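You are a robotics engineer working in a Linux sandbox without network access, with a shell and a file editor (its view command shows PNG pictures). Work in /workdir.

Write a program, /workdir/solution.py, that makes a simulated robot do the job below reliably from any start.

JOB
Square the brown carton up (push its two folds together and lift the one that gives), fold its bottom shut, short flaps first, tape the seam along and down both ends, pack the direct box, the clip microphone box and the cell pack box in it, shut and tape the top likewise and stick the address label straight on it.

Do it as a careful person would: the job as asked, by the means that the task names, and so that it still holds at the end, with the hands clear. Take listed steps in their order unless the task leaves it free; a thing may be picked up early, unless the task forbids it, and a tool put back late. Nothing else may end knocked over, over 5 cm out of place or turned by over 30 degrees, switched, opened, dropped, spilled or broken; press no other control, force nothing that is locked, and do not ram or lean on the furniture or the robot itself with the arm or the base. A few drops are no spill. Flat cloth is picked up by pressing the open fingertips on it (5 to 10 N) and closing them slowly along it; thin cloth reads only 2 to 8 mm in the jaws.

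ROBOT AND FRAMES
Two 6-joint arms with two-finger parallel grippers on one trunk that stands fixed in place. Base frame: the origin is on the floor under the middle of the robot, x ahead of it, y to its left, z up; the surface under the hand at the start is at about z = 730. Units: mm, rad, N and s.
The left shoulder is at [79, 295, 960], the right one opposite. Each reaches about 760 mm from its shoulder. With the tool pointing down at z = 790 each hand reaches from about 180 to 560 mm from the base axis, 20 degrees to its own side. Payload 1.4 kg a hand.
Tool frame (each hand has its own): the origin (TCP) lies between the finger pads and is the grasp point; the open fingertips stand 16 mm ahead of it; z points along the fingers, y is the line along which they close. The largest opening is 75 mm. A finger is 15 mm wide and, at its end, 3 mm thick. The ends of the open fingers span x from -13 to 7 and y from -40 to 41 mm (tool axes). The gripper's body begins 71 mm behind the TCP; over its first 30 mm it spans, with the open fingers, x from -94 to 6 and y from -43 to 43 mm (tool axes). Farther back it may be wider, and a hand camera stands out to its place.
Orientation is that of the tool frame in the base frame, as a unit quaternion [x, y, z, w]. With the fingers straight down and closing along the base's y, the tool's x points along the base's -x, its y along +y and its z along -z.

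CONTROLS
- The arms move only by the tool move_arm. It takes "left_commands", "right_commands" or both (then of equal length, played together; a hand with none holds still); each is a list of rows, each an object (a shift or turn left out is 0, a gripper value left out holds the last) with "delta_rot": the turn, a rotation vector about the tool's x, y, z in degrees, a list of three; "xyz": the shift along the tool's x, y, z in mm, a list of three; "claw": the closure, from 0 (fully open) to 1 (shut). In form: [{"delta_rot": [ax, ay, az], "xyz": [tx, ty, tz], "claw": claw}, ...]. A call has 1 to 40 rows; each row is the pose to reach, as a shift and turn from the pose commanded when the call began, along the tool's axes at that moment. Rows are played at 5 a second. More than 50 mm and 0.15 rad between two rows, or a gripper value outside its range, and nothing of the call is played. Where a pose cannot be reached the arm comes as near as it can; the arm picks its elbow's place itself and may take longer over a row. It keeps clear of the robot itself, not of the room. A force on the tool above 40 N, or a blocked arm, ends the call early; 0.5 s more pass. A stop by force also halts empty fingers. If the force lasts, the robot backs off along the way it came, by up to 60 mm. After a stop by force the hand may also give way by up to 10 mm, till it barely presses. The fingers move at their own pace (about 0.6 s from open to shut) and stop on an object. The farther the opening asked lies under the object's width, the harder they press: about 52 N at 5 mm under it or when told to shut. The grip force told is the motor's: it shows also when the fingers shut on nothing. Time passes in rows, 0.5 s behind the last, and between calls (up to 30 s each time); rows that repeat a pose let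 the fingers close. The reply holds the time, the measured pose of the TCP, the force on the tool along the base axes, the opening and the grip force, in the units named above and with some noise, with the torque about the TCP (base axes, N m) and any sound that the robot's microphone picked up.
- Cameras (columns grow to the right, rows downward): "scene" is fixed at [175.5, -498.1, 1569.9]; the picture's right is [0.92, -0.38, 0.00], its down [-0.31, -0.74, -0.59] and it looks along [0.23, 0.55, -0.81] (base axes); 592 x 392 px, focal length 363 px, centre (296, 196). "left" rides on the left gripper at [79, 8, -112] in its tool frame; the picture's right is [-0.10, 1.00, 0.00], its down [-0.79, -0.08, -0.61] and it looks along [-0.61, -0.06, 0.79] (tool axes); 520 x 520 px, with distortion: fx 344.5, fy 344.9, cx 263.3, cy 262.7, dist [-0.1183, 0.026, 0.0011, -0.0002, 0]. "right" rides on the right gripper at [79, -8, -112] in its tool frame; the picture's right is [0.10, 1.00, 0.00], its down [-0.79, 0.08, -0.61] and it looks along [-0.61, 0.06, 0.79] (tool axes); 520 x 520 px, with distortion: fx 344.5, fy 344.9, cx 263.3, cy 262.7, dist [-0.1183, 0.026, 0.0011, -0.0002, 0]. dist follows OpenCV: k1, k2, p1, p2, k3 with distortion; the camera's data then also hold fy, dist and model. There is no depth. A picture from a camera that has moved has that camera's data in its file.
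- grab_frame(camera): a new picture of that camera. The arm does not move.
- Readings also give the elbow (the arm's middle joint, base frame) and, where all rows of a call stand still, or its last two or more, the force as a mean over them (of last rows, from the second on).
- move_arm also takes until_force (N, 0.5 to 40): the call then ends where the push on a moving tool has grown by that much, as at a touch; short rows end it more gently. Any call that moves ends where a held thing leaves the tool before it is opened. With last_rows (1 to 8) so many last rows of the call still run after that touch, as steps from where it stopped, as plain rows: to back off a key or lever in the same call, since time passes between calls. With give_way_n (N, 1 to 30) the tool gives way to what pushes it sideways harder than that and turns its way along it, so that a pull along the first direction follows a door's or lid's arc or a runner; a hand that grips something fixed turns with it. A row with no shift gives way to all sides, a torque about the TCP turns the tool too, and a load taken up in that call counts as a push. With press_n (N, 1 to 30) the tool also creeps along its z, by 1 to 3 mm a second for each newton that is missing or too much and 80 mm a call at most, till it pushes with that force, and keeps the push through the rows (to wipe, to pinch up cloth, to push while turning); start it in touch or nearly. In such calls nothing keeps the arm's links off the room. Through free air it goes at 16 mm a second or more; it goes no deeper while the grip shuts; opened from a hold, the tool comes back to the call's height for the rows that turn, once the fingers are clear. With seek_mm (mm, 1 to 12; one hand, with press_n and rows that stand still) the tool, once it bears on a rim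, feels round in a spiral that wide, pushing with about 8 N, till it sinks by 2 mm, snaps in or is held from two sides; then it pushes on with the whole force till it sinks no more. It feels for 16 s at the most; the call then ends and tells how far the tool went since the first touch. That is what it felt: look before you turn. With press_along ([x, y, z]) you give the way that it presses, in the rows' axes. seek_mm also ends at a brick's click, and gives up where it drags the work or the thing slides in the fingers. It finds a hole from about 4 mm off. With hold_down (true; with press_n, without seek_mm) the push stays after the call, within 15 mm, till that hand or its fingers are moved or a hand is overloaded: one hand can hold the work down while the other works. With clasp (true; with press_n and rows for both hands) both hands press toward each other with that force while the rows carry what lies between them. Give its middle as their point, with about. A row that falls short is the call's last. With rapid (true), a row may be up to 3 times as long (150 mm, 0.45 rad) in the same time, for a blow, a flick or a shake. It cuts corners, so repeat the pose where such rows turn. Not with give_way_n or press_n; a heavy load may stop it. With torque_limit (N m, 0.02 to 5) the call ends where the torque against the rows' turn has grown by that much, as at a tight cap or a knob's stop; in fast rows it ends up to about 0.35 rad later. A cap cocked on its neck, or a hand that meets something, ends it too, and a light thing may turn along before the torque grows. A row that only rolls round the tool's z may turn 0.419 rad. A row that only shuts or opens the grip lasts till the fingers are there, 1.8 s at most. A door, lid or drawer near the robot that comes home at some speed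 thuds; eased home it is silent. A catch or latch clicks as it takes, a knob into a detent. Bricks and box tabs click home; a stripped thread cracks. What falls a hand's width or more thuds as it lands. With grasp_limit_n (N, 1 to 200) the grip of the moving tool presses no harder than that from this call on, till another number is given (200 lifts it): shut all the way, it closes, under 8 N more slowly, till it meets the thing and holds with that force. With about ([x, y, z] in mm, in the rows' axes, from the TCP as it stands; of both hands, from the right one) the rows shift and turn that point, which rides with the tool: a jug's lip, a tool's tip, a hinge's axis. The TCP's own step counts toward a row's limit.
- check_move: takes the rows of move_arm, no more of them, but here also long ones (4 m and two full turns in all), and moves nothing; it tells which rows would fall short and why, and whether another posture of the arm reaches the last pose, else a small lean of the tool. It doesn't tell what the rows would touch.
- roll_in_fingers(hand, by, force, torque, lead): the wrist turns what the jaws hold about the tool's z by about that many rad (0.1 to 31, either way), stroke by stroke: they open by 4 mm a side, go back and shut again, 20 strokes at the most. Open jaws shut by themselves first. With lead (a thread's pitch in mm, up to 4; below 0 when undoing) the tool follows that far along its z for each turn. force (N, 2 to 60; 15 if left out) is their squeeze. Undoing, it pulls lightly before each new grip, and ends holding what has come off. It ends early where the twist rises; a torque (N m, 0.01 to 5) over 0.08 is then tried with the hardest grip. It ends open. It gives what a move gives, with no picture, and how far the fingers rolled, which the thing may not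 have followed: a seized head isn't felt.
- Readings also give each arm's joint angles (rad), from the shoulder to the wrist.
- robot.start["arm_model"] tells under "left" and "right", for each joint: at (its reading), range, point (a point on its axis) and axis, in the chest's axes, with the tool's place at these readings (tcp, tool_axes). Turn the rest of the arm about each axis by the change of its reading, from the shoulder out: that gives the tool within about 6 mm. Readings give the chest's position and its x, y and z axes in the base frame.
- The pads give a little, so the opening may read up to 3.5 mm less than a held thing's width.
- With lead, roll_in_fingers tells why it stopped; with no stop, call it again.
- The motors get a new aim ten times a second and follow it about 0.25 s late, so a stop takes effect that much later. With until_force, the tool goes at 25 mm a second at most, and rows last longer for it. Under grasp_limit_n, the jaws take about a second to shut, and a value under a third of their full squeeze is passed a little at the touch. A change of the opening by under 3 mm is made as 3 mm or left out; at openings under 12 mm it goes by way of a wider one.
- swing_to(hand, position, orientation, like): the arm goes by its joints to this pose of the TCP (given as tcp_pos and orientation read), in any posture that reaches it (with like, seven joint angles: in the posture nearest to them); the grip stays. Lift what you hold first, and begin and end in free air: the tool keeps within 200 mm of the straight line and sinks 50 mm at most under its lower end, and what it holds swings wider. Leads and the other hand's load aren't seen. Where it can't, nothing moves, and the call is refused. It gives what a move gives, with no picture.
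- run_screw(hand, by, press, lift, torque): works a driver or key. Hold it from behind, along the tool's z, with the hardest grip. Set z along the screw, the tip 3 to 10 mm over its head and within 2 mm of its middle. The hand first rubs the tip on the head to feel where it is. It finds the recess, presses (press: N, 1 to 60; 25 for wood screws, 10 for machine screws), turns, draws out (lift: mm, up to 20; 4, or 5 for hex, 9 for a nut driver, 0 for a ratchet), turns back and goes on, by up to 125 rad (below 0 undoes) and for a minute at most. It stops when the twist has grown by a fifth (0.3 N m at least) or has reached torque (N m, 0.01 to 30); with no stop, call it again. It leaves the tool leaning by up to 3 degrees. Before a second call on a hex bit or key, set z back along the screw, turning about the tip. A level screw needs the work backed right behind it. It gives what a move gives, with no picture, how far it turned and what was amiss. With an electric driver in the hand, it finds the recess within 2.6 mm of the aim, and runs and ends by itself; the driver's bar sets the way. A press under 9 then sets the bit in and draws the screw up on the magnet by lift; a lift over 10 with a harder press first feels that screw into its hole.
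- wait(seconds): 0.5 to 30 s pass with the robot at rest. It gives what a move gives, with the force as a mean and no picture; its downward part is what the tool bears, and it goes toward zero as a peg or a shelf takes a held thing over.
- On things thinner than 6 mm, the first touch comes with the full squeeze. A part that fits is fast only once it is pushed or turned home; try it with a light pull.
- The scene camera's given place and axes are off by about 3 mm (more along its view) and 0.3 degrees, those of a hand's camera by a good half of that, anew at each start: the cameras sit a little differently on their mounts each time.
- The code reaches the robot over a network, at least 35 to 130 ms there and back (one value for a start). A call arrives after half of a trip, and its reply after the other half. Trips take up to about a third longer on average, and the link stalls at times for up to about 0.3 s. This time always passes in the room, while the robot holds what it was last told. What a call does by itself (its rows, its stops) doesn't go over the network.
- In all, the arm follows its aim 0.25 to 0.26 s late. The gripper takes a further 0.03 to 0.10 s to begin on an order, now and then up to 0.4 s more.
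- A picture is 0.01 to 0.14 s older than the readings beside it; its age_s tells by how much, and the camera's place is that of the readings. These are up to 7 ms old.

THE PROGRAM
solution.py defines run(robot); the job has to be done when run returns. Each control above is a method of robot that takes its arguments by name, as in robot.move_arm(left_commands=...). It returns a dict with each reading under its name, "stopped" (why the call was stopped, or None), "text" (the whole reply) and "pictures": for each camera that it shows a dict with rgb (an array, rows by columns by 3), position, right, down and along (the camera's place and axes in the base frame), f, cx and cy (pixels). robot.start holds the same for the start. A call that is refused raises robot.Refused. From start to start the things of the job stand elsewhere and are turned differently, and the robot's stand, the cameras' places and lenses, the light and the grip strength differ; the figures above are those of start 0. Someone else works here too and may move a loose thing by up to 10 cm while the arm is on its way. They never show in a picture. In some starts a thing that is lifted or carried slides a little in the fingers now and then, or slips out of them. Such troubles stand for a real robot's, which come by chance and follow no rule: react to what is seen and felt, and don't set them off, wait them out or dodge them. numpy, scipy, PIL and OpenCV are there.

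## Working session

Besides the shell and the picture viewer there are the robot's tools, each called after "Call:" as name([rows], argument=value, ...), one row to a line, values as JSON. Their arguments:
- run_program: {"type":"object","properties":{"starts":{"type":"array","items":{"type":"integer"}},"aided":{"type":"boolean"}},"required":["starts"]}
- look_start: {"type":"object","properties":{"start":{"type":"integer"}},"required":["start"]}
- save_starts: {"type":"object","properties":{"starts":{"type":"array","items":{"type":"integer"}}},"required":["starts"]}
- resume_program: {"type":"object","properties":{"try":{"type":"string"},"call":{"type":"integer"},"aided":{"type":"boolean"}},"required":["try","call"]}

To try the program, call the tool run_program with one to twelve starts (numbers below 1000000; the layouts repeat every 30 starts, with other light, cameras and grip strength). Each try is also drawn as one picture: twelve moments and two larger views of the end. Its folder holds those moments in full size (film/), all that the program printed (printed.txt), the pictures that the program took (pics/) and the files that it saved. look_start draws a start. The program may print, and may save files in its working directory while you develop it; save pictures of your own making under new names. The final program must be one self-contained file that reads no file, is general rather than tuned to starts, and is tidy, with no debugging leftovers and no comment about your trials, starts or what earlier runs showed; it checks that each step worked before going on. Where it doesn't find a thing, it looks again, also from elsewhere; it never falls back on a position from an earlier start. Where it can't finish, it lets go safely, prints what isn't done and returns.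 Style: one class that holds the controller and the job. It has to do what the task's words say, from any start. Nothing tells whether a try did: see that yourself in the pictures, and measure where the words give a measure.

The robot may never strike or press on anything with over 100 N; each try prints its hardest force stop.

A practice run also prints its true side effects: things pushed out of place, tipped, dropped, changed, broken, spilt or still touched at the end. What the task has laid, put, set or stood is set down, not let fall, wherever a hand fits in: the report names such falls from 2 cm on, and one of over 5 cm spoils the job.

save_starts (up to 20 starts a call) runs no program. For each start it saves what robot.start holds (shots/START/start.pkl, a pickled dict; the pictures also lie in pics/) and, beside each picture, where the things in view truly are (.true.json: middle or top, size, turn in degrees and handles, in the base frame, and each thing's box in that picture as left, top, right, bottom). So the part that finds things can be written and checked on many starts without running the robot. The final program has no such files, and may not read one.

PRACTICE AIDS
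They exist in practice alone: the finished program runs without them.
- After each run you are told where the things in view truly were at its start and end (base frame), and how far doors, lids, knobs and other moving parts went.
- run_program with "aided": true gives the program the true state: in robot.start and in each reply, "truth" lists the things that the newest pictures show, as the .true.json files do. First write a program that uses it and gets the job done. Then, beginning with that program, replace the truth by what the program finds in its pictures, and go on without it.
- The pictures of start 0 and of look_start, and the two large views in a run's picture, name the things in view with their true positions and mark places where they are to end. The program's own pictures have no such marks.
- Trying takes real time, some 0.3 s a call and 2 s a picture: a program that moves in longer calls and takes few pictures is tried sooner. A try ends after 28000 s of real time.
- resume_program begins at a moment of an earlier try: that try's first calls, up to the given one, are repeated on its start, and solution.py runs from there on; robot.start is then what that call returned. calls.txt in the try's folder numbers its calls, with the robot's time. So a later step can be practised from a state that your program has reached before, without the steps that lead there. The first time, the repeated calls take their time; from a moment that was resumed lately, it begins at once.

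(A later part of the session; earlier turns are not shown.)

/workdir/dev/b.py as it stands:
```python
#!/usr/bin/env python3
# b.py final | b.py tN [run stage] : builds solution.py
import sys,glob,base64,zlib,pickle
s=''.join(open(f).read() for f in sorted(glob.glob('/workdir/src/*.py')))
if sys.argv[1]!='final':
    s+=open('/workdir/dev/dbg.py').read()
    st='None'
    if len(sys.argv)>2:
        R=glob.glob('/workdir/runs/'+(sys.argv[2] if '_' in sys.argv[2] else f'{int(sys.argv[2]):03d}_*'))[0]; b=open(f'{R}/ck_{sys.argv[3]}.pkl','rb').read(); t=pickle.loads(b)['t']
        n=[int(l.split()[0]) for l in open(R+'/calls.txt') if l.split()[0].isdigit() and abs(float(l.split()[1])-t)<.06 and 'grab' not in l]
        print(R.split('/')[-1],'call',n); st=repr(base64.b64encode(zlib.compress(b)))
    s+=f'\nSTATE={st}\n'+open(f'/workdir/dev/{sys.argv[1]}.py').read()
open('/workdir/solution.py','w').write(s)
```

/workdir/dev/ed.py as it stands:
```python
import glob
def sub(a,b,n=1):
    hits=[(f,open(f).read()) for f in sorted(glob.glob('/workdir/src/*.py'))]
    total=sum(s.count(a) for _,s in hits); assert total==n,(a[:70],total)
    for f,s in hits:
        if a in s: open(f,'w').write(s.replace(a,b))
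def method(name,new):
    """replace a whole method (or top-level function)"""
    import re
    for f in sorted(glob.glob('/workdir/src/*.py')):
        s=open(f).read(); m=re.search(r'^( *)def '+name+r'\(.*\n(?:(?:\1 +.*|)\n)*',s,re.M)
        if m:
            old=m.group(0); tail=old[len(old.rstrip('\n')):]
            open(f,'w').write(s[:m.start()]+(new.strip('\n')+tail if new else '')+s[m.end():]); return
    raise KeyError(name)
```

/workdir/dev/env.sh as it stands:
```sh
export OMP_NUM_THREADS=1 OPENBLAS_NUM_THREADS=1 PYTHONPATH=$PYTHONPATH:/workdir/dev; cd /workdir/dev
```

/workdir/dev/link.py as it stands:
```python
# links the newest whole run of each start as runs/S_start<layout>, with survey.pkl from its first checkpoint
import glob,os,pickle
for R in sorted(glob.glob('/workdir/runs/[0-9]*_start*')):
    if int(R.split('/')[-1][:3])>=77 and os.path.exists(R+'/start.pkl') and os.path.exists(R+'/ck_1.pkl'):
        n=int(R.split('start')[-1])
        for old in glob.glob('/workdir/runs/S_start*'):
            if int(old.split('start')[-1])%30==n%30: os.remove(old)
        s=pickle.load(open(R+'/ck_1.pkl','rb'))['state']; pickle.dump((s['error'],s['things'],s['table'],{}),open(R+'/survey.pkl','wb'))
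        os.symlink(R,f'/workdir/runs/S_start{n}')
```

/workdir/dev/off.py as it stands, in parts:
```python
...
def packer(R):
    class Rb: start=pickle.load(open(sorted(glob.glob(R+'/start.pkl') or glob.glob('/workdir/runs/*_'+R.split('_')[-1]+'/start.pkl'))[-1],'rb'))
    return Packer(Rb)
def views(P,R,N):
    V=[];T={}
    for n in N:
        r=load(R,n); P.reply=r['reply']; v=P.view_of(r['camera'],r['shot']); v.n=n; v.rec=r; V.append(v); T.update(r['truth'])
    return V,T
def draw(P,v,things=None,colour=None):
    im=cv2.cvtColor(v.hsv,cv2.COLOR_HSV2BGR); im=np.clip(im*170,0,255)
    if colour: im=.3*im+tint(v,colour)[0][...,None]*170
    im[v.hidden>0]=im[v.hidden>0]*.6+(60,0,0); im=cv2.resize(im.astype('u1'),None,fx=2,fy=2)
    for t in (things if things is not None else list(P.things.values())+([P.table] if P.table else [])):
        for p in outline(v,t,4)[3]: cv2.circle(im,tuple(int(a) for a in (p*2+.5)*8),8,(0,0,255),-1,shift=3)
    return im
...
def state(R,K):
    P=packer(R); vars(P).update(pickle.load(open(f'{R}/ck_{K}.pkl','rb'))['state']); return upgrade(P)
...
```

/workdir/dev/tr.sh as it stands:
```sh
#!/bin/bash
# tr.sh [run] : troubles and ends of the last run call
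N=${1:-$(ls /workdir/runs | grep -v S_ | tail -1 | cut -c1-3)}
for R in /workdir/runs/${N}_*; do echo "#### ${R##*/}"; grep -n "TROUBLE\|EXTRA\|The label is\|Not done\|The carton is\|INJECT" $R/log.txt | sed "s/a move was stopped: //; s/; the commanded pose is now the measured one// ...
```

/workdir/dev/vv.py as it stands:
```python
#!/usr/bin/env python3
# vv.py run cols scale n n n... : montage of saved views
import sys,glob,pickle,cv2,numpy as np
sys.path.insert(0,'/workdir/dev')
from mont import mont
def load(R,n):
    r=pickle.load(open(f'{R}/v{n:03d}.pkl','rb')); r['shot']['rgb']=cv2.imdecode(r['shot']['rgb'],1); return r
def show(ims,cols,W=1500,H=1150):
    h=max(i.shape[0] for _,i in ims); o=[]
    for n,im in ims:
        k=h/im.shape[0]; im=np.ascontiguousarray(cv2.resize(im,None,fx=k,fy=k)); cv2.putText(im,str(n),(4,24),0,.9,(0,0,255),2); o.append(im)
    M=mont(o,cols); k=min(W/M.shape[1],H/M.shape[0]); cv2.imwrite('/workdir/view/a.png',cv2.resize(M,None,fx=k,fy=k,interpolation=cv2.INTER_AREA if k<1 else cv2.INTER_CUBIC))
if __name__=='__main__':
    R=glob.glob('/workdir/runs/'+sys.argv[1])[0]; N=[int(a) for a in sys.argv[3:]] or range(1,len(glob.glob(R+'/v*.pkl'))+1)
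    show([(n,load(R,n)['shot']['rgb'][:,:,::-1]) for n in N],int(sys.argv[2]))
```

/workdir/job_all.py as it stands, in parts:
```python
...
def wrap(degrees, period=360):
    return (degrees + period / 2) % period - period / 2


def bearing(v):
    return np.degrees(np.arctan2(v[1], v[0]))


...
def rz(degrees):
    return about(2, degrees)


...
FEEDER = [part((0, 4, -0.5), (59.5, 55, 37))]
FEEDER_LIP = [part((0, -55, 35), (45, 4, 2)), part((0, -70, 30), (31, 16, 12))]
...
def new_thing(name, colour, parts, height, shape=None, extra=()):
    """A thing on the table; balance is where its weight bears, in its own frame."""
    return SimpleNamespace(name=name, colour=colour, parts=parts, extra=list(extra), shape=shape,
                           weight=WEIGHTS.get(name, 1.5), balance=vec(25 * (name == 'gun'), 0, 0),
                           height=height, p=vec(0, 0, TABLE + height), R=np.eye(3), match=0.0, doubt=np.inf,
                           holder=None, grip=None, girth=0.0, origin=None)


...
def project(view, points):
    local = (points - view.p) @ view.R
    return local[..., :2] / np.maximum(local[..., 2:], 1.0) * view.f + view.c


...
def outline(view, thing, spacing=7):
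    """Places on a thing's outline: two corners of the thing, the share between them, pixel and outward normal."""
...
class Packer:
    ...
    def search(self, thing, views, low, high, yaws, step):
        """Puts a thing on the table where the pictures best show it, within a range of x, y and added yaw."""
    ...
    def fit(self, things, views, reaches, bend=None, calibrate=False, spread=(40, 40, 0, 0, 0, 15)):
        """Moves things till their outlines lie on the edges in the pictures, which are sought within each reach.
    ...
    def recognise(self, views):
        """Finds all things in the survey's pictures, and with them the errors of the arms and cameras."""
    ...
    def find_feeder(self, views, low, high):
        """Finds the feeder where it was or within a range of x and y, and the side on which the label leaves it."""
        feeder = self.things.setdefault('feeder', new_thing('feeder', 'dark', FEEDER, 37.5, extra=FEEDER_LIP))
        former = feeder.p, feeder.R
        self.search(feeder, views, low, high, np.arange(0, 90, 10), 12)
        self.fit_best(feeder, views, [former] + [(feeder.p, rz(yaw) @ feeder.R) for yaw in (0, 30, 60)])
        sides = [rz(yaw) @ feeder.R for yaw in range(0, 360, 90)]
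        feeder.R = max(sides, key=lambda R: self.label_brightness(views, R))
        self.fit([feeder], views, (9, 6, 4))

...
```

```bash
. /workdir/dev/env.sh; time python3 o1.py 'S_*' 2>&1 | grep -o "^ *[0-9]* \| fe[^ ]* *[^ ]*/[0-9.]*" | paste -sd' ' | fold -w 220; python3 link.py; time python3 dry2.py 'S_*' 2>&1 | grep -v "The label" | cut -c1-200 | tail -60; cd ..; python3 dev/b.py t5
```

```text
 30   fe[-5 1]-1/.8  36   fe[-9 -1]0/.8  38   fe[-6 -3]-1/.8  39   fe[1 -1]0/.7  40   fe[3 2]-1/.7  42   fe[-3 -0]-0/.5  43   fe[-5 1]0/.6  44   fe[1 -1]-0/.6  46   fe[-11 -2]-0/.7  47   fe[5 -1]0/.7  49   fe[-7 -1]-1/.8
  51   fe[5 1]-0/.7  52   fe[-9 2]-1/.8  53   fe[-4 2]0/.6  54   fe[-7 5]0/.8  56   fe[-15  8]20/.4  61   fe[-5 1]1/.8  62   fe[3 2]-0/.7  63   fe[-7 -0]0/.7  64   fe[3 -1]0/.6  65   fe[0 -1]-0/.7
30 39s t(422,-146,-3) p(419,45,0) s(440,-160,-6) fold_long_flaps:ls-12 lay_tape:rcfee-6
61 24s t(422,-137,-3) p(428,45,0) s(440,-133,0) 
62 28s t(422,-119,-3) p(410,45,0) s(440,-124,0) fold_long_flaps:ls-13
63 18s t(422,-146,-3) p(419,45,0) s(440,-160,-6) fold_long_flaps:ls-12
64 25s t(413,-137,-6) p(437,45,0) s(440,-124,0) 
65 26s t(440,-128,3) p(410,45,0) s(440,-124,0) fold_long_flaps:ls-9
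36 23s t(422,-128,-3) p(410,45,0) s(449,-133,0) fold_long_flaps:ls-10
38 20s t(422,-128,-3) p(410,45,0) s(483,-210,-0) fold_long_flaps:ls-12
39 18s t(422,-119,-3) p(410,45,0) s(474,-146,-3) fold_long_flaps:ls-7
40 23s t(413,-137,-3) p(410,45,0) s(440,-124,0) fold_long_flaps:ls-11
42 26s t(404,-137,-3) p(392,-9,0) s(395,-223,-9) fold_long_flaps:ls-11
43 22s t(431,-128,-3) p(428,27,0) s(449,-151,-3) 
44 21s t(440,-119,0) p(419,9,0) s(386,-214,-12) 
46 20s t(431,-119,0) p(419,36,0) s(429,-157,-0) 
47 24s t(422,-128,-3) p(419,36,0) s(431,-79,9) 
49 19s t(422,-128,-3) p(419,36,0) s(449,-133,0) 
51 27s t(422,-119,-3) p(428,45,0) s(449,-151,-3) fold_long_flaps:ls-10
52 32s t(440,-110,3) p(455,45,0) s(476,-160,0) drag:ls-13 tip_by_flap:rs-6 fold_long_flaps:ls-22
53 37s t(422,-119,-3) p(392,36,0) s(377,-142,6) fold_long_flaps:ls-13
54 22s t(422,-128,-3) p(410,36,0) s(440,-160,-6) drag:ls-22 fold_long_flaps:ls-16 lay_tape:rcplat-1
56 21s t(440,-128,3) p(410,45,0) s(413,-142,0) fold_long_flaps:ls-11
real	2m25.872s
user	4m31.141s
sys	0m3.178s

real	4m30.112s
user	8m18.345s
sys	0m15.919s
```

```bash
. /workdir/dev/env.sh; cat > /tmp/a.py <<'EOF'
from off import *
R='/workdir/runs/S_start56'; P=state(R,1); F=P.things['feeder']; print(F.p,bearing(F.R[:,0]),F.match)
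P=packer(R); V,T=views(P,R,range(1,22)); P.recognise(V); F=P.things['feeder']; print(F.p,bearing(F.R[:,0]),F.match,T['label feeder']['centre'],T['label feeder']['yaw'])
ims=[]
for v in V:
    if len(outline(v,F)[0])>10 and np.abs(project(v,F.p)-v.c).max()<250:
        c=(project(v,F.p)*2).astype(int); h=130 if v.camera=='scene' else 260
        im=cv2.copyMakeBorder(draw(P,v,[F],'dark'),300,300,300,300,0); c+=300
        ims.append((f'{v.n}',cv2.resize(im[c[1]-h:c[1]+h,c[0]-h:c[0]+h],(280,280))))
show(ims,5,1400,900)
EOF
python3 /tmp/a.py
```

```text
[643.9 112.4 767.5] -69.71494988585947 0.3838120104438642
[643.9 112.4 767.5] -69.71494988585947 0.3838120104438642 [659.0, 104.0, 767.0] -90.0
```

View /workdir/view/a.png

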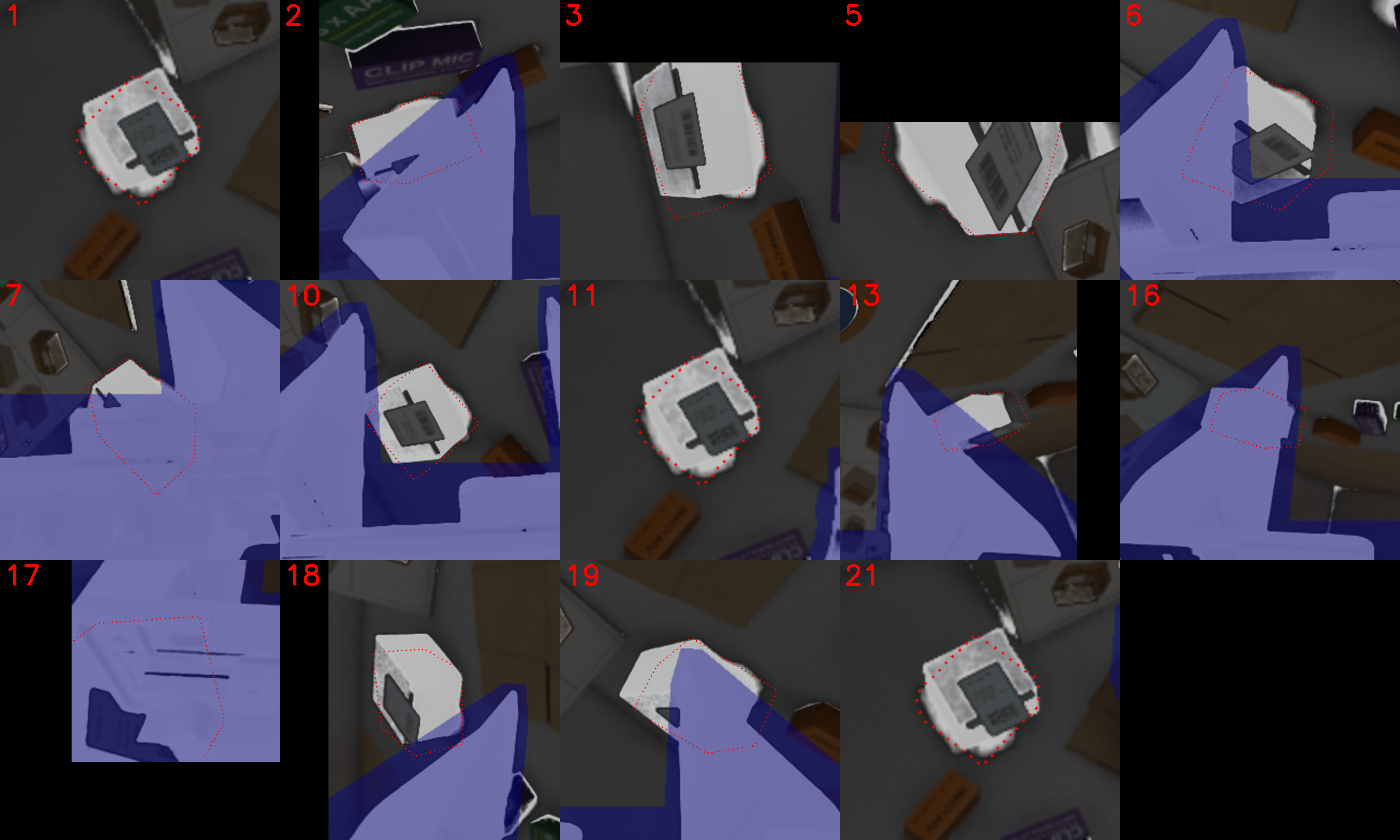

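```bash
. /workdir/dev/env.sh; cat > /tmp/a.py <<'EOF'
from off import *
def one(R):
    P=state(R,1); V,T=views(P,R,range(1,22)); t=T['label feeder']; o=R[-2:]
    del P.things['leaflet']
    F=P.things['feeder']=new_thing('feeder','dark',FEEDER,37.5,extra=FEEDER_LIP)
    P.search(F,V,(250,-600),(950,500),np.arange(0,90,10),12)
    o+=f" search{(F.p-t['centre'])[:2].round()}{wrap(bearing(F.R[:,0])-t['yaw'],90):.0f} "
    t0=time.process_time()
    for yaw in range(0,360,30):
        G=copy.copy(F); G.R=rz(yaw)@F.R; P.fit([G],V,(18,9,4))
        o+=f" {wrap(bearing(G.R[:,0])-t['yaw']):.0f}/{G.match*100:.0f}"
    return o+f' {time.process_time()-t0:.0f}s'
from multiprocessing import Pool
for o in Pool(2).imap(one,sorted(glob.glob('/workdir/runs/S_*'))): print(o,flush=True)
EOF
python3 /tmp/a.py
```

```text
30 search[-19. -18.]13  85/56 124/20 179/76 179/77 -137/19 -95/55 -94/54 -43/19 -1/77 -1/77 42/19 85/58 1s
36 search[-19.  -7.]6  89/55 110/36 179/71 -180/78 -160/36 -97/49 -84/52 -70/35 0/82 0/79 23/34 85/52 1s
38 search[-15. -18.]10  90/59 112/35 179/78 180/77 -167/50 -97/58 -90/60 -76/48 -1/78 -0/77 13/50 83/58 1s
39 search[6. 1.]2  -180/72 -147/29 -92/43 -90/60 -61/31 -13/32 0/72 33/30 81/32 90/59 119/28 167/36 1s
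40 search[10.  4.]-1  179/67 -157/36 -96/43 -86/56 -76/39 -20/25 -1/67 22/28 79/37 94/56 107/42 176/55 1s
42 search[-12.   4.]6  180/54 -145/23 -92/39 -90/44 -60/19 -2/52 -0/53 33/24 83/37 90/43 126/22 176/39 1s
43 search[-41.  10.]-20  171/34 -180/62 -152/39 -96/43 -84/53 -58/33 -7/40 0/63 32/35 62/29 96/54 124/32 1s
44 search[-12.  -4.]5  89/46 110/32 157/25 180/64 -151/23 -110/25 -91/47 -71/33 -19/24 -0/63 28/23 71/25 1s
46 search[-13.  -8.]10  94/45 113/22 179/67 180/68 -155/20 -91/49 -89/48 -71/27 -1/68 -0/68 27/22 85/46 1s
47 search[13.  0.]-4  95/41 98/42 171/36 -180/67 -179/68 -102/28 -83/44 -82/42 -10/29 0/67 1/68 74/25 1s
49 search[-5. -7.]14  90/65 138/32 179/81 180/81 -139/25 -96/69 -90/63 -67/36 -1/81 -0/81 41/28 84/69 1s
51 search[2. 0.]-7  180/74 -169/37 -126/21 -91/48 -83/47 -37/20 -0/74 1/63 55/21 89/47 100/41 143/21 1s
52 search[ -3. -22.]25  95/53 170/44 179/78 -180/74 -116/25 -90/70 -89/58 -33/24 -1/78 0/73 74/37 90/70 1s
53 search[3. 3.]3  -180/64 -177/43 -95/43 -90/45 -72/21 -0/61 0/64 5/36 83/40 90/45 105/21 180/62 1s
54 search[-3. -7.]-9  -180/80 -179/78 -122/22 -90/51 -85/55 -34/23 0/80 1/78 68/28 86/57 95/55 151/26 1s
56 search[-25.   4.]-10  178/27 -159/39 -136/26 -92/41 -75/42 -55/32 0/64 20/41 40/28 88/43 108/40 125/29 1s
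61 search[ -9. -29.]-37  146/24 -179/76 -175/52 -123/26 -89/54 -89/55 -33/25 1/75 2/65 57/24 90/57 92/55 1s
62 search[-1.  3.]-2  180/72 -175/45 -105/24 -95/46 -82/39 -7/43 -0/72 1/58 74/25 85/46 101/37 165/30 1s
63 search[ -5. -18.]0  93/66 99/50 180/77 -180/73 -160/39 -96/60 -90/64 -76/44 -0/77 0/73 12/46 86/60 1s
64 search[2. 2.]1  -180/63 -147/28 -120/24 -90/54 -59/26 -17/30 0/62 30/28 57/31 90/52 114/37 148/25 1s
65 search[-6. -1.]-4  94/49 100/40 148/17 179/70 -174/43 -110/31 -85/47 -83/48 -13/30 -1/70 4/49 53/24 1s
```

```bash
. /workdir/dev/env.sh; cat > /tmp/e.py <<'EOF'
from ed import *
sub("for yaw in (0, 30, 60)])","for yaw in range(0, 180, 10)])")
EOF
python3 /tmp/e.py; python3 o1.py 'S_start[45][236]' 2>&1 | cut -c1-200; python3 link.py; cd ..; python3 dev/b.py t5
```

```text
 42 15s C[-1.9 -1.1]-.1/.96 gu[-3 -4]0/.7 fe[-3 -0]-0/.5 le[-43  7]0/.0 di[-2 2]0/1.0 cl[-2 0]-1/1.0 ce[-3 -1]-0/.8 T[193 395]-0/.5
 43 15s C[-4.2 1 ].0/.95 gu[-4 1]0/.8 fe[-5 1]0/.6 le ? di[-4 0]-0/.8 cl[-4 1]0/1.0 ce[-4 1]0/1.0 T[343 296]0/.5
 46 13s C[-9.1 -.6]-.3/.94 gu[-12  2]-0/.7 fe[-11 -2]-0/.7 le[-50  2]0/.0 di[-8 -0]-0/1.0 cl[-8 -1]0/.9 ce[-8 -0]0/.9 T[240 442]-0/.6
 52 13s C[-5.8 1.9].1/.91 gu[-5 3]-0/.8 fe[-9 2]-1/.8 le[-49 -4]0/.0 di[-6 4]0/.9 cl[-5 2]0/.9 ce[-6 2]0/1.0 T[389 293]0/.6
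 53 13s C[-.8 .9]-.1/.84 gu[-2 2]1/.8 fe[-4 2]0/.6 le[-44  5]1/.0 di[-1 1]0/.9 cl[-2 2]-0/1.0 ce[-3 2]-0/.9 T[194 296]-0/.5
 56 12s C[-2.2 -1.3].1/.95 gu[-2 -1]0/.8 fe[-2 -0]0/.6 le[-44  2]0/.0 di[-1 -1]0/.9 cl[0 -1]1/1.0 ce[1 -0]-2/.9 T[244 444]0/.7
```

Call:
run_program(starts=[42,53,67,71,75,78,80,85], aided=true)

```text
start 42: the program ran to its end; ended at 1139 s after 624 calls; force stops 0; side effects: none; picture: runs/092_start42/film.png
truly, at the start (base frame, mm): direct box middle [403.0, 186.0, 748.0], turned 135.0 degrees; brown carton inside top [286.0, -177.0, 803.0], turned -83.0 degrees; clip microphone box middle [284.0, 18.0, 746.0], turned 63.0 degrees; cell pack box middle [593.0, -21.0, 745.0], turned 50.0 degrees; address label middle [514.0, 127.0, 805.0], turned -106.0 degrees; brown carton back wall middle [348.0, -311.0, 741.0], turned to 178.0 degrees (shut 90.0, open 0.0); brown carton back bottom flap middle [262.0, -321.0, 741.0], turned to 0.0 degrees (shut 90.0, open 0.0); brown carton left wall middle [327.0, -142.0, 738.0], turned to 2.0 degrees (shut 90.0, open 0.0); brown carton front bottom flap middle [245.0, -182.0, 732.0], turned to 0.0 degrees (shut 90.0, open 0.0); brown carton left bottom flap middle [245.0, -152.0, 738.0], turned to 0.0 degrees (shut 90.0, open 0.0); brown carton back top flap middle [434.0, -300.0, 741.0], turned to 0.0 degrees (shut 90.0, open 0.0); brown carton front top flap middle [416.0, -161.0, 732.0], turned to 0.0 degrees (shut 90.0, open 0.0); brown carton left top flap middle [409.0, -132.0, 738.0], turned to 0.0 degrees (shut 90.0, open 0.0); blue tape gun middle [403.0, -539.0, 759.0], turned -4.0 degrees
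truly, at the end (base frame, mm): brown carton middle [481.0, -136.0, 782.0], turned -95.0 degrees; address label middle [372.0, -130.0, 835.0], turned 176.0 degrees
truly, parts that move: brown carton back wall turns from 90 (shut) to 0 (open) degrees: 178 at the start, 45 to 178 on the way, 92.8 at the end; brown carton back bottom flap turns from 90 (shut) to 0 (open) degrees: 0 at the start, -1.5 to 90.3 on the way, 90 at the end; brown carton left wall turns from 90 (shut) to 0 (open) degrees: 2 at the start, 2 to 135 on the way, 87.2 at the end; brown carton front bottom flap turns from 90 (shut) to 0 (open) degrees: 0 at the start, 0 to 90.4 on the way, 90 at the end; brown carton left bottom flap turns from 90 (shut) to 0 (open) degrees: 0 at the start, 0 to 150.1 on the way, 89.7 at the end; brown carton back top flap turns from 90 (shut) to 0 (open) degrees: 0 at the start, 0 to 90.4 on the way, 90.3 at the end; brown carton front top flap turns from 90 (shut) to 0 (open) degrees: 0 at the start, -1.5 to 90.3 on the way, 90.2 at the end; brown carton left top flap turns from 90 (shut) to 0 (open) degrees: 0 at the start, -72.8 to 148.2 on the way, 90 at the end

start 53: the program ran to its end; ended at 1294 s after 711 calls; force stops 0; side effects: none; picture: runs/092_start53/film.png
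truly, at the start (base frame, mm): direct box middle [405.0, 66.0, 748.0], turned -151.0 degrees; brown carton inside top [272.0, -251.0, 803.0], turned -61.0 degrees; clip microphone box middle [378.0, -36.0, 746.0], turned -171.0 degrees; cell pack box middle [556.0, -94.0, 745.0], turned 5.0 degrees; address label middle [539.0, 66.0, 805.0], turned -123.0 degrees; brown carton back wall middle [379.0, -352.0, 741.0], turned to 178.0 degrees (shut 90.0, open 0.0); brown carton back bottom flap middle [303.0, -394.0, 741.0], turned to 0.0 degrees (shut 90.0, open 0.0); brown carton back top flap middle [454.0, -311.0, 741.0], turned to 0.0 degrees (shut 90.0, open 0.0); brown carton front bottom flap middle [236.0, -271.0, 732.0], turned to 0.0 degrees (shut 90.0, open 0.0); brown carton left wall middle [297.0, -203.0, 738.0], turned to 2.0 degrees (shut 90.0, open 0.0); brown carton left bottom flap middle [225.0, -243.0, 738.0], turned to 0.0 degrees (shut 90.0, open 0.0); brown carton front top flap middle [387.0, -188.0, 732.0], turned to 0.0 degrees (shut 90.0, open 0.0); brown carton left top flap middle [369.0, -164.0, 738.0], turned to 0.0 degrees (shut 90.0, open 0.0); blue tape gun middle [429.0, -614.0, 759.0], turned 21.0 degrees; carton leaflet middle [744.0, -405.0, 863.0], turned -87.0 degrees
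truly, at the end (base frame, mm): brown carton middle [501.0, -122.0, 782.0], turned -95.0 degrees; address label middle [393.0, -116.0, 835.0], turned 178.0 degrees
truly, parts that move: brown carton back wall turns from 90 (shut) to 0 (open) degrees: 178 at the start, 45 to 178 on the way, 91.7 at the end; brown carton back bottom flap turns from 90 (shut) to 0 (open) degrees: 0 at the start, -1.4 to 90.3 on the way, 90 at the end; brown carton back top flap turns from 90 (shut) to 0 (open) degrees: 0 at the start, 0 to 90.3 on the way, 90.3 at the end; brown carton front bottom flap turns from 90 (shut) to 0 (open) degrees: 0 at the start, 0 to 90.4 on the way, 90 at the end; brown carton left wall turns from 90 (shut) to 0 (open) degrees: 2 at the start, 2 to 135 on the way, 88.3 at the end; brown carton left bottom flap turns from 90 (shut) to 0 (open) degrees: 0 at the start, 0 to 149.9 on the way, 89.7 at the end; brown carton front top flap turns from 90 (shut) to 0 (open) degrees: 0 at the start, -1.4 to 90.3 on the way, 90.3 at the end; brown carton left top flap turns from 90 (shut) to 0 (open) degrees: 0 at the start, -75.3 to 148 on the way, 90 at the end

start 67: the program ran to its end; ended at 1100 s after 603 calls; force stops 0; side effects: none; picture: runs/092_start67/film.png
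truly, at the start (base frame, mm): direct box middle [480.0, 199.0, 748.0], turned -158.0 degrees; brown carton inside top [342.0, -168.0, 803.0], turned -87.0 degrees; clip microphone box middle [392.0, 61.0, 746.0], turned 113.0 degrees; cell pack box middle [582.0, -133.0, 745.0], turned 24.0 degrees; address label middle [646.0, 71.0, 805.0], turned -106.0 degrees; brown carton left bottom flap middle [302.0, -140.0, 738.0], turned to 0.0 degrees (shut 90.0, open 0.0); brown carton front bottom flap middle [300.0, -171.0, 732.0], turned to 0.0 degrees (shut 90.0, open 0.0); brown carton left wall middle [385.0, -136.0, 738.0], turned to 2.0 degrees (shut 90.0, open 0.0); brown carton back bottom flap middle [308.0, -310.0, 741.0], turned to 0.0 degrees (shut 90.0, open 0.0); brown carton back wall middle [394.0, -306.0, 741.0], turned to 178.0 degrees (shut 90.0, open 0.0); brown carton left top flap middle [467.0, -132.0, 738.0], turned to 0.0 degrees (shut 90.0, open 0.0); brown carton front top flap middle [473.0, -161.0, 732.0], turned to 0.0 degrees (shut 90.0, open 0.0); brown carton back top flap middle [480.0, -301.0, 741.0], turned to 0.0 degrees (shut 90.0, open 0.0)
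truly, at the end (base frame, mm): brown carton middle [498.0, -131.0, 782.0], turned -95.0 degrees; direct box middle [383.0, -133.0, 755.0], turned 89.0 degrees; address label middle [388.0, -126.0, 835.0], turned 177.0 degrees
truly, parts that move: brown carton left bottom flap turns from 90 (shut) to 0 (open) degrees: 0 at the start, 0 to 150.1 on the way, 89.7 at the end; brown carton front bottom flap turns from 90 (shut) to 0 (open) degrees: 0 at the start, 0 to 90.4 on the way, 90 at the end; brown carton left wall turns from 90 (shut) to 0 (open) degrees: 2 at the start, 2 to 135 on the way, 87.2 at the end; brown carton back bottom flap turns from 90 (shut) to 0 (open) degrees: 0 at the start, -1.4 to 90.3 on the way, 90 at the end; brown carton back wall turns from 90 (shut) to 0 (open) degrees: 178 at the start, 45 to 178 on the way, 92.8 at the end; brown carton left top flap turns from 90 (shut) to 0 (open) degrees: 0 at the start, -75.1 to 148 on the way, 90 at the end; brown carton front top flap turns from 90 (shut) to 0 (open) degrees: 0 at the start, -1.4 to 90.3 on the way, 90.2 at the end; brown carton back top flap turns from 90 (shut) to 0 (open) degrees: 0 at the start, 0 to 90.4 on the way, 90.3 at the end

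start 71: the program ran to its end; ended at 1131 s after 629 calls; force stops 0; side effects: none; picture: runs/092_start71/film.png
truly, at the start (base frame, mm): brown carton middle [404.0, -100.0, 732.0], turned -107.0 degrees; direct box middle [397.0, 335.0, 748.0], turned -143.0 degrees; brown carton inside top [361.0, -87.0, 803.0], turned -107.0 degrees; clip microphone box middle [402.0, 199.0, 746.0], turned -168.0 degrees; cell pack box middle [548.0, 88.0, 745.0], turned -44.0 degrees; address label middle [661.0, 177.0, 805.0], turned -79.0 degrees; brown carton front bottom flap middle [321.0, -75.0, 732.0], turned to 0.0 degrees (shut 90.0, open 0.0); brown carton left bottom flap middle [333.0, -47.0, 738.0], turned to 0.0 degrees (shut 90.0, open 0.0); brown carton back bottom flap middle [280.0, -209.0, 741.0], turned to 0.0 degrees (shut 90.0, open 0.0); brown carton left wall middle [412.0, -71.0, 738.0], turned to 2.0 degrees (shut 90.0, open 0.0); brown carton back wall middle [363.0, -234.0, 741.0], turned to 178.0 degrees (shut 90.0, open 0.0); brown carton left top flap middle [491.0, -95.0, 738.0], turned to 0.0 degrees (shut 90.0, open 0.0); brown carton front top flap middle [486.0, -125.0, 732.0], turned to 0.0 degrees (shut 90.0, open 0.0); brown carton back top flap middle [446.0, -259.0, 741.0], turned to 0.0 degrees (shut 90.0, open 0.0); label feeder middle [699.0, 184.0, 767.0], turned -79.0 degrees; blue tape gun middle [453.0, -452.0, 759.0], turned -11.0 degrees
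truly, at the end (base frame, mm): brown carton middle [511.0, -131.0, 782.0], turned -96.0 degrees; address label middle [400.0, -126.0, 835.0], turned 176.0 degrees
truly, parts that move: brown carton front bottom flap turns from 90 (shut) to 0 (open) degrees: 0 at the start, 0 to 90.4 on the way, 90 at the end; brown carton left bottom flap turns from 90 (shut) to 0 (open) degrees: 0 at the start, 0 to 149.6 on the way, 89.7 at the end; brown carton back bottom flap turns from 90 (shut) to 0 (open) degrees: 0 at the start, -1.4 to 90.3 on the way, 90 at the end; brown carton left wall turns from 90 (shut) to 0 (open) degrees: 2 at the start, 2 to 135 on the way, 87.2 at the end; brown carton back wall turns from 90 (shut) to 0 (open) degrees: 178 at the start, 45 to 178 on the way, 92.8 at the end; brown carton left top flap turns from 90 (shut) to 0 (open) degrees: 0 at the start, -72.9 to 147.4 on the way, 89.9 at the end; brown carton front top flap turns from 90 (shut) to 0 (open) degrees: 0 at the start, -1.5 to 90.3 on the way, 90.2 at the end; brown carton back top flap turns from 90 (shut) to 0 (open) degrees: 0 at the start, 0 to 90.3 on the way, 90.1 at the end

start 75: the program ran to its end; ended at 1188 s after 670 calls; force stops 0; side effects: none; picture: runs/092_start75/film.png
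truly, at the start (base frame, mm): brown carton middle [516.0, -152.0, 732.0], turned -77.0 degrees; direct box middle [584.0, 73.0, 748.0], turned -145.0 degrees; brown carton inside top [473.0, -162.0, 803.0], turned -77.0 degrees; clip microphone box middle [397.0, 187.0, 746.0], turned 59.0 degrees; cell pack box middle [550.0, 212.0, 745.0], turned -114.0 degrees; address label middle [696.0, 101.0, 805.0], turned -87.0 degrees; brown carton left bottom flap middle [429.0, -142.0, 738.0], turned to 0.0 degrees (shut 90.0, open 0.0); brown carton front bottom flap middle [432.0, -172.0, 732.0], turned to 0.0 degrees (shut 90.0, open 0.0); brown carton left wall middle [510.0, -123.0, 738.0], turned to 2.0 degrees (shut 90.0, open 0.0); brown carton back bottom flap middle [464.0, -308.0, 741.0], turned to 0.0 degrees (shut 90.0, open 0.0); brown carton back wall middle [548.0, -289.0, 741.0], turned to 178.0 degrees (shut 90.0, open 0.0); brown carton left top flap middle [590.0, -105.0, 738.0], turned to 0.0 degrees (shut 90.0, open 0.0); brown carton front top flap middle [601.0, -133.0, 732.0], turned to 0.0 degrees (shut 90.0, open 0.0); brown carton back top flap middle [632.0, -269.0, 741.0], turned to 0.0 degrees (shut 90.0, open 0.0); blue tape gun middle [492.0, -521.0, 759.0], turned -1.0 degrees
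truly, at the end (base frame, mm): brown carton middle [503.0, -127.0, 782.0], turned -95.0 degrees; address label middle [396.0, -126.0, 835.0], turned 176.0 degrees
truly, parts that move: brown carton left bottom flap turns from 90 (shut) to 0 (open) degrees: 0 at the start, 0 to 148 on the way, 89.7 at the end; brown carton front bottom flap turns from 90 (shut) to 0 (open) degrees: 0 at the start, 0 to 90.3 on the way, 90 at the end; brown carton left wall turns from 90 (shut) to 0 (open) degrees: 2 at the start, 2 to 135 on the way, 87.3 at the end; brown carton back bottom flap turns from 90 (shut) to 0 (open) degrees: 0 at the start, -1.5 to 90.3 on the way, 90 at the end; brown carton back wall turns from 90 (shut) to 0 (open) degrees: 178 at the start, 45 to 178 on the way, 92.7 at the end; brown carton left top flap turns from 90 (shut) to 0 (open) degrees: 0 at the start, -74.2 to 147.3 on the way, 90 at the end; brown carton front top flap turns from 90 (shut) to 0 (open) degrees: 0 at the start, -1.5 to 90.3 on the way, 90.3 at the end; brown carton back top flap turns from 90 (shut) to 0 (open) degrees: 0 at the start, 0 to 90.3 on the way, 90.2 at the end

start 78: the program ran to its end; ended at 1252 s after 665 calls; force stops 0; side effects: post cells on the floor; picture: runs/092_start78/film.png
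truly, at the start (base frame, mm): brown carton middle [435.0, -209.0, 732.0], turned -76.0 degrees; direct box middle [402.0, -9.0, 748.0], turned 173.0 degrees; brown carton inside top [392.0, -220.0, 803.0], turned -76.0 degrees; clip microphone box middle [413.0, 102.0, 746.0], turned 113.0 degrees; cell pack box middle [528.0, 62.0, 745.0], turned 106.0 degrees; address label middle [671.0, 33.0, 805.0], turned -111.0 degrees; brown carton left bottom flap middle [348.0, -200.0, 738.0], turned to 0.0 degrees (shut 90.0, open 0.0); brown carton front bottom flap middle [351.0, -230.0, 732.0], turned to 0.0 degrees (shut 90.0, open 0.0); brown carton left wall middle [428.0, -180.0, 738.0], turned to 2.0 degrees (shut 90.0, open 0.0); brown carton back bottom flap middle [385.0, -366.0, 741.0], turned to 0.0 degrees (shut 90.0, open 0.0); brown carton left top flap middle [508.0, -160.0, 738.0], turned to 0.0 degrees (shut 90.0, open 0.0); brown carton front top flap middle [519.0, -188.0, 732.0], turned to 0.0 degrees (shut 90.0, open 0.0); brown carton back wall middle [469.0, -345.0, 741.0], turned to 178.0 degrees (shut 90.0, open 0.0); brown carton back top flap middle [553.0, -324.0, 741.0], turned to 0.0 degrees (shut 90.0, open 0.0)
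truly, at the end (base frame, mm): brown carton middle [495.0, 45.0, 782.0], turned -93.0 degrees; direct box middle [439.0, 91.0, 775.0], turned 85.0 degrees; brown carton inside top [424.0, 50.0, 738.0], turned -93.0 degrees; clip microphone box middle [439.0, 11.0, 754.0], turned 88.0 degrees; address label middle [671.0, 33.0, 805.0], turned -111.0 degrees
truly, parts that move: brown carton left bottom flap turns from 90 (shut) to 0 (open) degrees: 0 at the start, 0 to 148.8 on the way, 89.9 at the end; brown carton front bottom flap turns from 90 (shut) to 0 (open) degrees: 0 at the start, 0 to 90.3 on the way, 90.2 at the end; brown carton left wall turns from 90 (shut) to 0 (open) degrees: 2 at the start, 2 to 135 on the way, 87.2 at the end; brown carton back bottom flap turns from 90 (shut) to 0 (open) degrees: 0 at the start, -1.4 to 90.3 on the way, 90.2 at the end; brown carton left top flap turns from 90 (shut) to 0 (open) degrees: 0 at the start, -73.1 to 0.2 on the way, -36.2 at the end; brown carton front top flap turns from 90 (shut) to 0 (open) degrees: 0 at the start, -1.4 to 0.7 on the way, -1 at the end; brown carton back wall turns from 90 (shut) to 0 (open) degrees: 178 at the start, 45 to 178 on the way, 92.8 at the end; brown carton back top flap turns from 90 (shut) to 0 (open) degrees: 0 at the start, 0 to 3.6 on the way, 1.2 at the end

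start 80: the program ran to its end; ended at 1143 s after 624 calls; force stops 0; side effects: none; picture: runs/092_start80/film.png
truly, at the start (base frame, mm): direct box middle [400.0, 166.0, 748.0], turned 100.0 degrees; brown carton inside top [447.0, -112.0, 803.0], turned -89.0 degrees; clip microphone box middle [364.0, 53.0, 746.0], turned -9.0 degrees; cell pack box middle [493.0, 96.0, 745.0], turned -14.0 degrees; address label middle [608.0, 120.0, 805.0], turned -73.0 degrees; brown carton back bottom flap middle [407.0, -253.0, 741.0], turned to 0.0 degrees (shut 90.0, open 0.0); brown carton front bottom flap middle [405.0, -113.0, 732.0], turned to 0.0 degrees (shut 90.0, open 0.0); brown carton left bottom flap middle [409.0, -82.0, 738.0], turned to 0.0 degrees (shut 90.0, open 0.0); brown carton back wall middle [493.0, -252.0, 741.0], turned to 178.0 degrees (shut 90.0, open 0.0); brown carton left wall middle [491.0, -82.0, 738.0], turned to 2.0 degrees (shut 90.0, open 0.0); brown carton back top flap middle [579.0, -251.0, 741.0], turned to 0.0 degrees (shut 90.0, open 0.0); brown carton front top flap middle [578.0, -111.0, 732.0], turned to 0.0 degrees (shut 90.0, open 0.0); brown carton left top flap middle [573.0, -81.0, 738.0], turned to 0.0 degrees (shut 90.0, open 0.0); blue tape gun middle [484.0, -485.0, 759.0], turned 34.0 degrees
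truly, at the end (base frame, mm): brown carton middle [498.0, -128.0, 782.0], turned -94.0 degrees; address label middle [386.0, -130.0, 835.0], turned 176.0 degrees
truly, parts that move: brown carton back bottom flap turns from 90 (shut) to 0 (open) degrees: 0 at the start, -1.5 to 90.4 on the way, 90 at the end; brown carton front bottom flap turns from 90 (shut) to 0 (open) degrees: 0 at the start, 0 to 90.3 on the way, 90 at the end; brown carton left bottom flap turns from 90 (shut) to 0 (open) degrees: 0 at the start, 0 to 149.9 on the way, 89.7 at the end; brown carton back wall turns from 90 (shut) to 0 (open) degrees: 178 at the start, 45 to 178 on the way, 92.8 at the end; brown carton left wall turns from 90 (shut) to 0 (open) degrees: 2 at the start, 2 to 135 on the way, 87.2 at the end; brown carton back top flap turns from 90 (shut) to 0 (open) degrees: 0 at the start, 0 to 90.3 on the way, 90.2 at the end; brown carton front top flap turns from 90 (shut) to 0 (open) degrees: 0 at the start, -1.4 to 90.4 on the way, 90.3 at the end; brown carton left top flap turns from 90 (shut) to 0 (open) degrees: 0 at the start, -71.3 to 148.2 on the way, 90 at the end

start 85: the program ran to its end; ended at 1144 s after 628 calls; force stops 0; side effects: none; picture: runs/092_start85/film.png
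truly, at the start (base frame, mm): brown carton middle [438.0, -186.0, 732.0], turned -90.0 degrees; direct box middle [419.0, 144.0, 748.0], turned -176.0 degrees; brown carton inside top [393.0, -186.0, 803.0], turned -90.0 degrees; clip microphone box middle [376.0, 4.0, 746.0], turned 80.0 degrees; cell pack box middle [495.0, 60.0, 745.0], turned -84.0 degrees; address label middle [621.0, 4.0, 805.0], turned -90.0 degrees; brown carton left bottom flap middle [356.0, -156.0, 738.0], turned to 0.0 degrees (shut 90.0, open 0.0); brown carton front bottom flap middle [352.0, -186.0, 732.0], turned to 0.0 degrees (shut 90.0, open 0.0); brown carton left wall middle [438.0, -156.0, 738.0], turned to 2.0 degrees (shut 90.0, open 0.0); brown carton back bottom flap middle [352.0, -326.0, 741.0], turned to 0.0 degrees (shut 90.0, open 0.0); brown carton back wall middle [438.0, -326.0, 741.0], turned to 178.0 degrees (shut 90.0, open 0.0); brown carton left top flap middle [520.0, -156.0, 738.0], turned to 0.0 degrees (shut 90.0, open 0.0); brown carton front top flap middle [524.0, -186.0, 732.0], turned to 0.0 degrees (shut 90.0, open 0.0); brown carton back top flap middle [524.0, -326.0, 741.0], turned to 0.0 degrees (shut 90.0, open 0.0); label feeder middle [659.0, 4.0, 767.0], turned -90.0 degrees; blue tape gun middle [462.0, -572.0, 759.0], turned 10.0 degrees
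truly, at the end (base frame, mm): brown carton middle [483.0, -131.0, 782.0], turned -96.0 degrees; address label middle [376.0, -128.0, 835.0], turned 176.0 degrees
truly, parts that move: brown carton left bottom flap turns from 90 (shut) to 0 (open) degrees: 0 at the start, 0 to 149.6 on the way, 89.7 at the end; brown carton front bottom flap turns from 90 (shut) to 0 (open) degrees: 0 at the start, 0 to 90.4 on the way, 90 at the end; brown carton left wall turns from 90 (shut) to 0 (open) degrees: 2 at the start, 2 to 135 on the way, 87.3 at the end; brown carton back bottom flap turns from 90 (shut) to 0 (open) degrees: 0 at the start, -1.4 to 90.3 on the way, 90 at the end; brown carton back wall turns from 90 (shut) to 0 (open) degrees: 178 at the start, 45 to 178 on the way, 92.7 at the end; brown carton left top flap turns from 90 (shut) to 0 (open) degrees: 0 at the start, -91.3 to 147.9 on the way, 90 at the end; brown carton front top flap turns from 90 (shut) to 0 (open) degrees: 0 at the start, -1.4 to 90.4 on the way, 90.3 at the end; brown carton back top flap turns from 90 (shut) to 0 (open) degrees: 0 at the start, 0 to 90.3 on the way, 90.3 at the end
```

```bash
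. /workdir/dev/env.sh; W=220 ./tr.sh 092; sed -n '/== 5/,$p' ../runs/092_start78/log.txt | cut -c1-200 | head -90
```

```text
#### 092_start42
131:The label is 1 degrees off the line of the seam.
137:The carton is packed, shut, taped and labelled.
#### 092_start53
48:[474] TROUBLE stopped in row 15 (right hand): the held thing left the tool [shut_bottom, shut, tape, travel, follow, play]
153:The label is 0 degrees off the line of the seam.
160:The carton is packed, shut, taped and labelled.
#### 092_start67
18:[189] TROUBLE the left hand cannot reach [ 592. -121.  810.] [prepare, park_boxes, <genexpr>, park, transfer, take, approach, gather, travel, posture]
126:The label is 0 degrees off the line of the seam.
132:The carton is packed, shut, taped and labelled.
#### 092_start71
73:[677] TROUBLE the fingers have missed the clip microphone box [pack, pack_box, take]
132:The label is 0 degrees off the line of the seam.
138:The carton is packed, shut, taped and labelled.
#### 092_start75
129:The label is 0 degrees off the line of the seam.
135:[1148] TROUBLE the gun has slid in the fingers [finish, return_gun, carry_gun, take]
147:The carton is packed, shut, taped and labelled.
#### 092_start78
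27:[277] TROUBLE stopped in row 15 (right hand): the arm was blocked (hand on something outside) [square, raise_fold, move_both, move, play]
91:[752] TROUBLE stopped in row 4 (left hand): the held thing left the tool [pack, pack_box, approach, gather, travel, follow, play]
133:[1073] TROUBLE the cell pack box is not in the carton [pack, pack_box]
182:Not done: pack the boxes; shut and tape the top; stick the label on.
#### 092_start80
7:[138] TROUBLE stopped in row 9 (left hand): the held thing left the tool [prepare, park_boxes, <genexpr>, park, transfer, set_down, travel, follow, play]
137:The label is 0 degrees off the line of the seam.
139:The carton is packed, shut, taped and labelled.
#### 092_start85
96:[793] TROUBLE a short flap does not go in [shut, fold_short_flaps]
131:The label is 1 degrees off the line of the seam.
137:The carton is packed, shut, taped and labelled.
[694] == 5 pack the boxes cpu38
[694]  see carton s106 ok m0.80 d1.7 (415 -126 783) y-3 s87
[694]  see carton s107 ok m0.80 d1.8 (415 -127 783) y-3 s87
[694] slide (410 45 730)
[706]  see carton s108,l109,r110 ok m0.80 d1.3 (418 -126 783) y-0 s85 e(-9 1 1)(0 0 4) a87 b90/90/?/90 t0/0/-1/1
[717]  see carton s111,l112,r113 ok m0.87 d0.8 (416 48 783) y-1 s87 e(-8 4 1)(0 0 1) a87 b90/90/?/90 t0/0/-1/1
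[717] bend_flaps_out
[724]  see carton s114,l115,r116 ok m0.64 d1.0 (414 49 783) y-2 s86 e(-10 5 1)(0 0 0) a87 b90/90/?/90 t0/0/-1/1
[738]  see carton s117,l118 ok m0.82 d1.0 (414 51 783) y-3 s86 e(-9 4 1)(0 0 1) a87 b90/?/90/90 t-36/-36/-1/1
[738] pack_box direct box
[738] take left direct box
[749]  grip direct v121 m0.94 d3.1 by(0 0 0) 0deg (439 293 779) e(-8 4 1)
[751] STOP stopped in row 4 (left hand): the held thing left the tool; the commanded pose is now the measured one ['pack_box', 'approach', 'gather', 'travel', 'follow']
[752] TROUBLE a move was stopped: stopped in row 4 (left hand): the held thing left the tool; the commanded pose is now the measured one ['pack', 'f', 'pack_box', 'approach', 'gather', 'travel', 'foll
Trying to pack the boxes: a move was stopped: stopped in row 4 (left hand): the held thing left the tool; the commanded pose is now the measured one.
[752] recover
[760]  see carton s123 ok m0.95 d1.8 (413 50 783) y-3 s86
[766]  in_carton direct box True (533 252 748) e(39 -21 -0) 8 tilt0
[766]  see carton s125 ok m0.96 d2.8 (412 50 783) y-2 s87 e(-12 3 1)(0 0 1) a87 b90/?/90/90 t-36/-36/-1/1
[766]  see carton s126 ok m0.94 d2.9 (412 50 783) y-2 s87 e(-12 3 1)(0 0 1) a87 b90/?/90/90 t-36/-36/-1/1
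[766]  see clip m s126 ok m0.78 d9.8 (553 259 746) e(-8 3 0) 7 tilt0
[766] drag clip microphone box
[783] views_around
[804]  see clip m l129,r130,s131 ok m0.73 d1.8 (517 273 746) e(-13 4 0) 0 tilt0
[804] drag clip microphone box
[819] views_around
[838]  see clip m l134,r135,s136 ok m0.95 d1.3 (501 295 746) e(-8 3 0) -0 tilt0
[838] drag clip microphone box
[854] views_around
[877]  see clip m l139,r140,s141 ok m0.70 d1.4 (500 296 746) e(-8 4 0) 0 tilt0
[877] drag clip microphone box
[893] views_around
[913]  see clip m l144,r145,s146 ok m0.87 d1.3 (494 301 746) e(-8 4 0) 0 tilt0
[913] drag clip microphone box
[928] views_around
[946]  see clip m l149,r150,s151 ok m0.95 d1.5 (493 300 746) e(-9 3 0) 0 tilt0
[946] drag clip microphone box
[961] views_around
[980]  see clip m l154,r155,s156 ok m0.95 d1.7 (492 300 746) e(-10 3 0) -0 tilt0
[980] drag clip microphone box
[995] views_around
[1013]  see clip m l159,r160,s161 ok m0.96 d1.3 (493 300 746) e(-9 3 0) -0 tilt0
[1013] pack_box clip microphone box
[1013] take left clip microphone box
[1026]  grip clip m v164 m0.97 d5.0 by(0 0 0) 0deg (494 301 777) e(-9 4 0)
[1030]  see carton s165,l166 ok m0.69 d2.0 (413 50 783) y-3 s87 e(-10 3 1)(0 0 0) a87 b90/90/90/90 t-36/-36/-1/1
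[1030]  grip clip m v167 m0.97 d5.1 by(0 0 0) 0deg (430 12 942) e(-9 5 4)
[1040]  in_carton clip microphone box True (430 12 754) e(-9 2 1) -1 tilt0
[1040] pack_box cell pack box
[1040] take left cell pack box
[1046]  see cell p s169,l170 NO m0.97 d1.1 (321 288 744) e(417 1 730) 0 tilt180
[1054]  grip cell p v172 m0.00 d25.7 by(0 0 0) 0deg (320 289 776) e(416 2 761)
[1062]  see carton s173,l174 ok m0.71 d1.0 (413 48 783) y-4 s87 e(-11 1 1)(0 0 -1) a87 b90/90/90/90 t-36/-36/-1/1
[1062]  grip cell p v176 m0.00 d25.7 by(0 0 0) 0deg (431 111 938) e(527 -176 923)
[1073]  in_carton cell pack box False (434 107 752)
[1073] TROUBLE the cell pack box is not in the carton ['pack', 'f', 'pack_box']
Trying to pack the boxes: the cell pack box is not in the carton.
[1073] recover
[1080]  see carton s179 ok m0.96 d1.8 (413 49 783) y-3 s87
[1086]  in_carton cell pack box False (434 107 752)
[1086] views_around
[1102]  see cell p l181,r182,s183 NO m0.00 d25.7 (434 107 752)
[1102]  see cell p l181,r182,s183 NO m0.00 dinf (434 107 756)
Trying to pack the boxes: the cell pack box is not to be seen.
[1102] recover
[1104]  see carton s184 ok m0.96 d1.7 (413 48 783) y-3 s87
[1110]  in_carton cell pack box False (434 107 752)
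[1110] views_around
[1127]  see cell p l186,r187,s188 NO m0.00 d25.7 (434 107 752) e(530 -180 737) -4 tilt180
[1127]  see cell p l186,r187,s188 NO m0.00 dinf (434 107 756) e(530 -180 740) -4 tilt180
Trying to pack the boxes: the cell pack box is not to be seen.
[1127] recover
[1130]  see carton s189 ok m0.96 d1.7 (413 48 783) y-3 s87
[1135]  in_carton cell pack box False (434 107 752)
[1135] views_around
[1152]  see cell p l191,r192,s193 NO m0.00 d25.7 (434 107 752) e(530 -180 737) -4 tilt180
[1152]  see cell p l191,r192,s193 NO m0.00 dinf (434 107 756) e(530 -180 740) -4 tilt180
Trying to pack the boxes: the cell pack box is not to be seen.
[1152] recover
[1154]  see carton s194 ok m0.96 d1.7 (412 49 783) y-3 s87
[1160]  in_carton cell pack box False (434 107 752)
[1160] views_around
[1176]  see cell p l196,r197,s198 NO m0.00 d25.7 (434 107 752)
[1176]  see cell p l196,r197,s198 NO m0.00 dinf (434 107 756)
Trying to pack the boxes: the cell pack box is not to be seen.
[1176] recover
[1179]  see carton s199 ok m0.96 d1.7 (412 48 783) y-3 s87
[1184]  in_carton cell pack box False (434 107 752)
[1184] views_around
[1201]  see cell p l201,r202,s203 NO m0.00 d25.7 (434 107 752)
```

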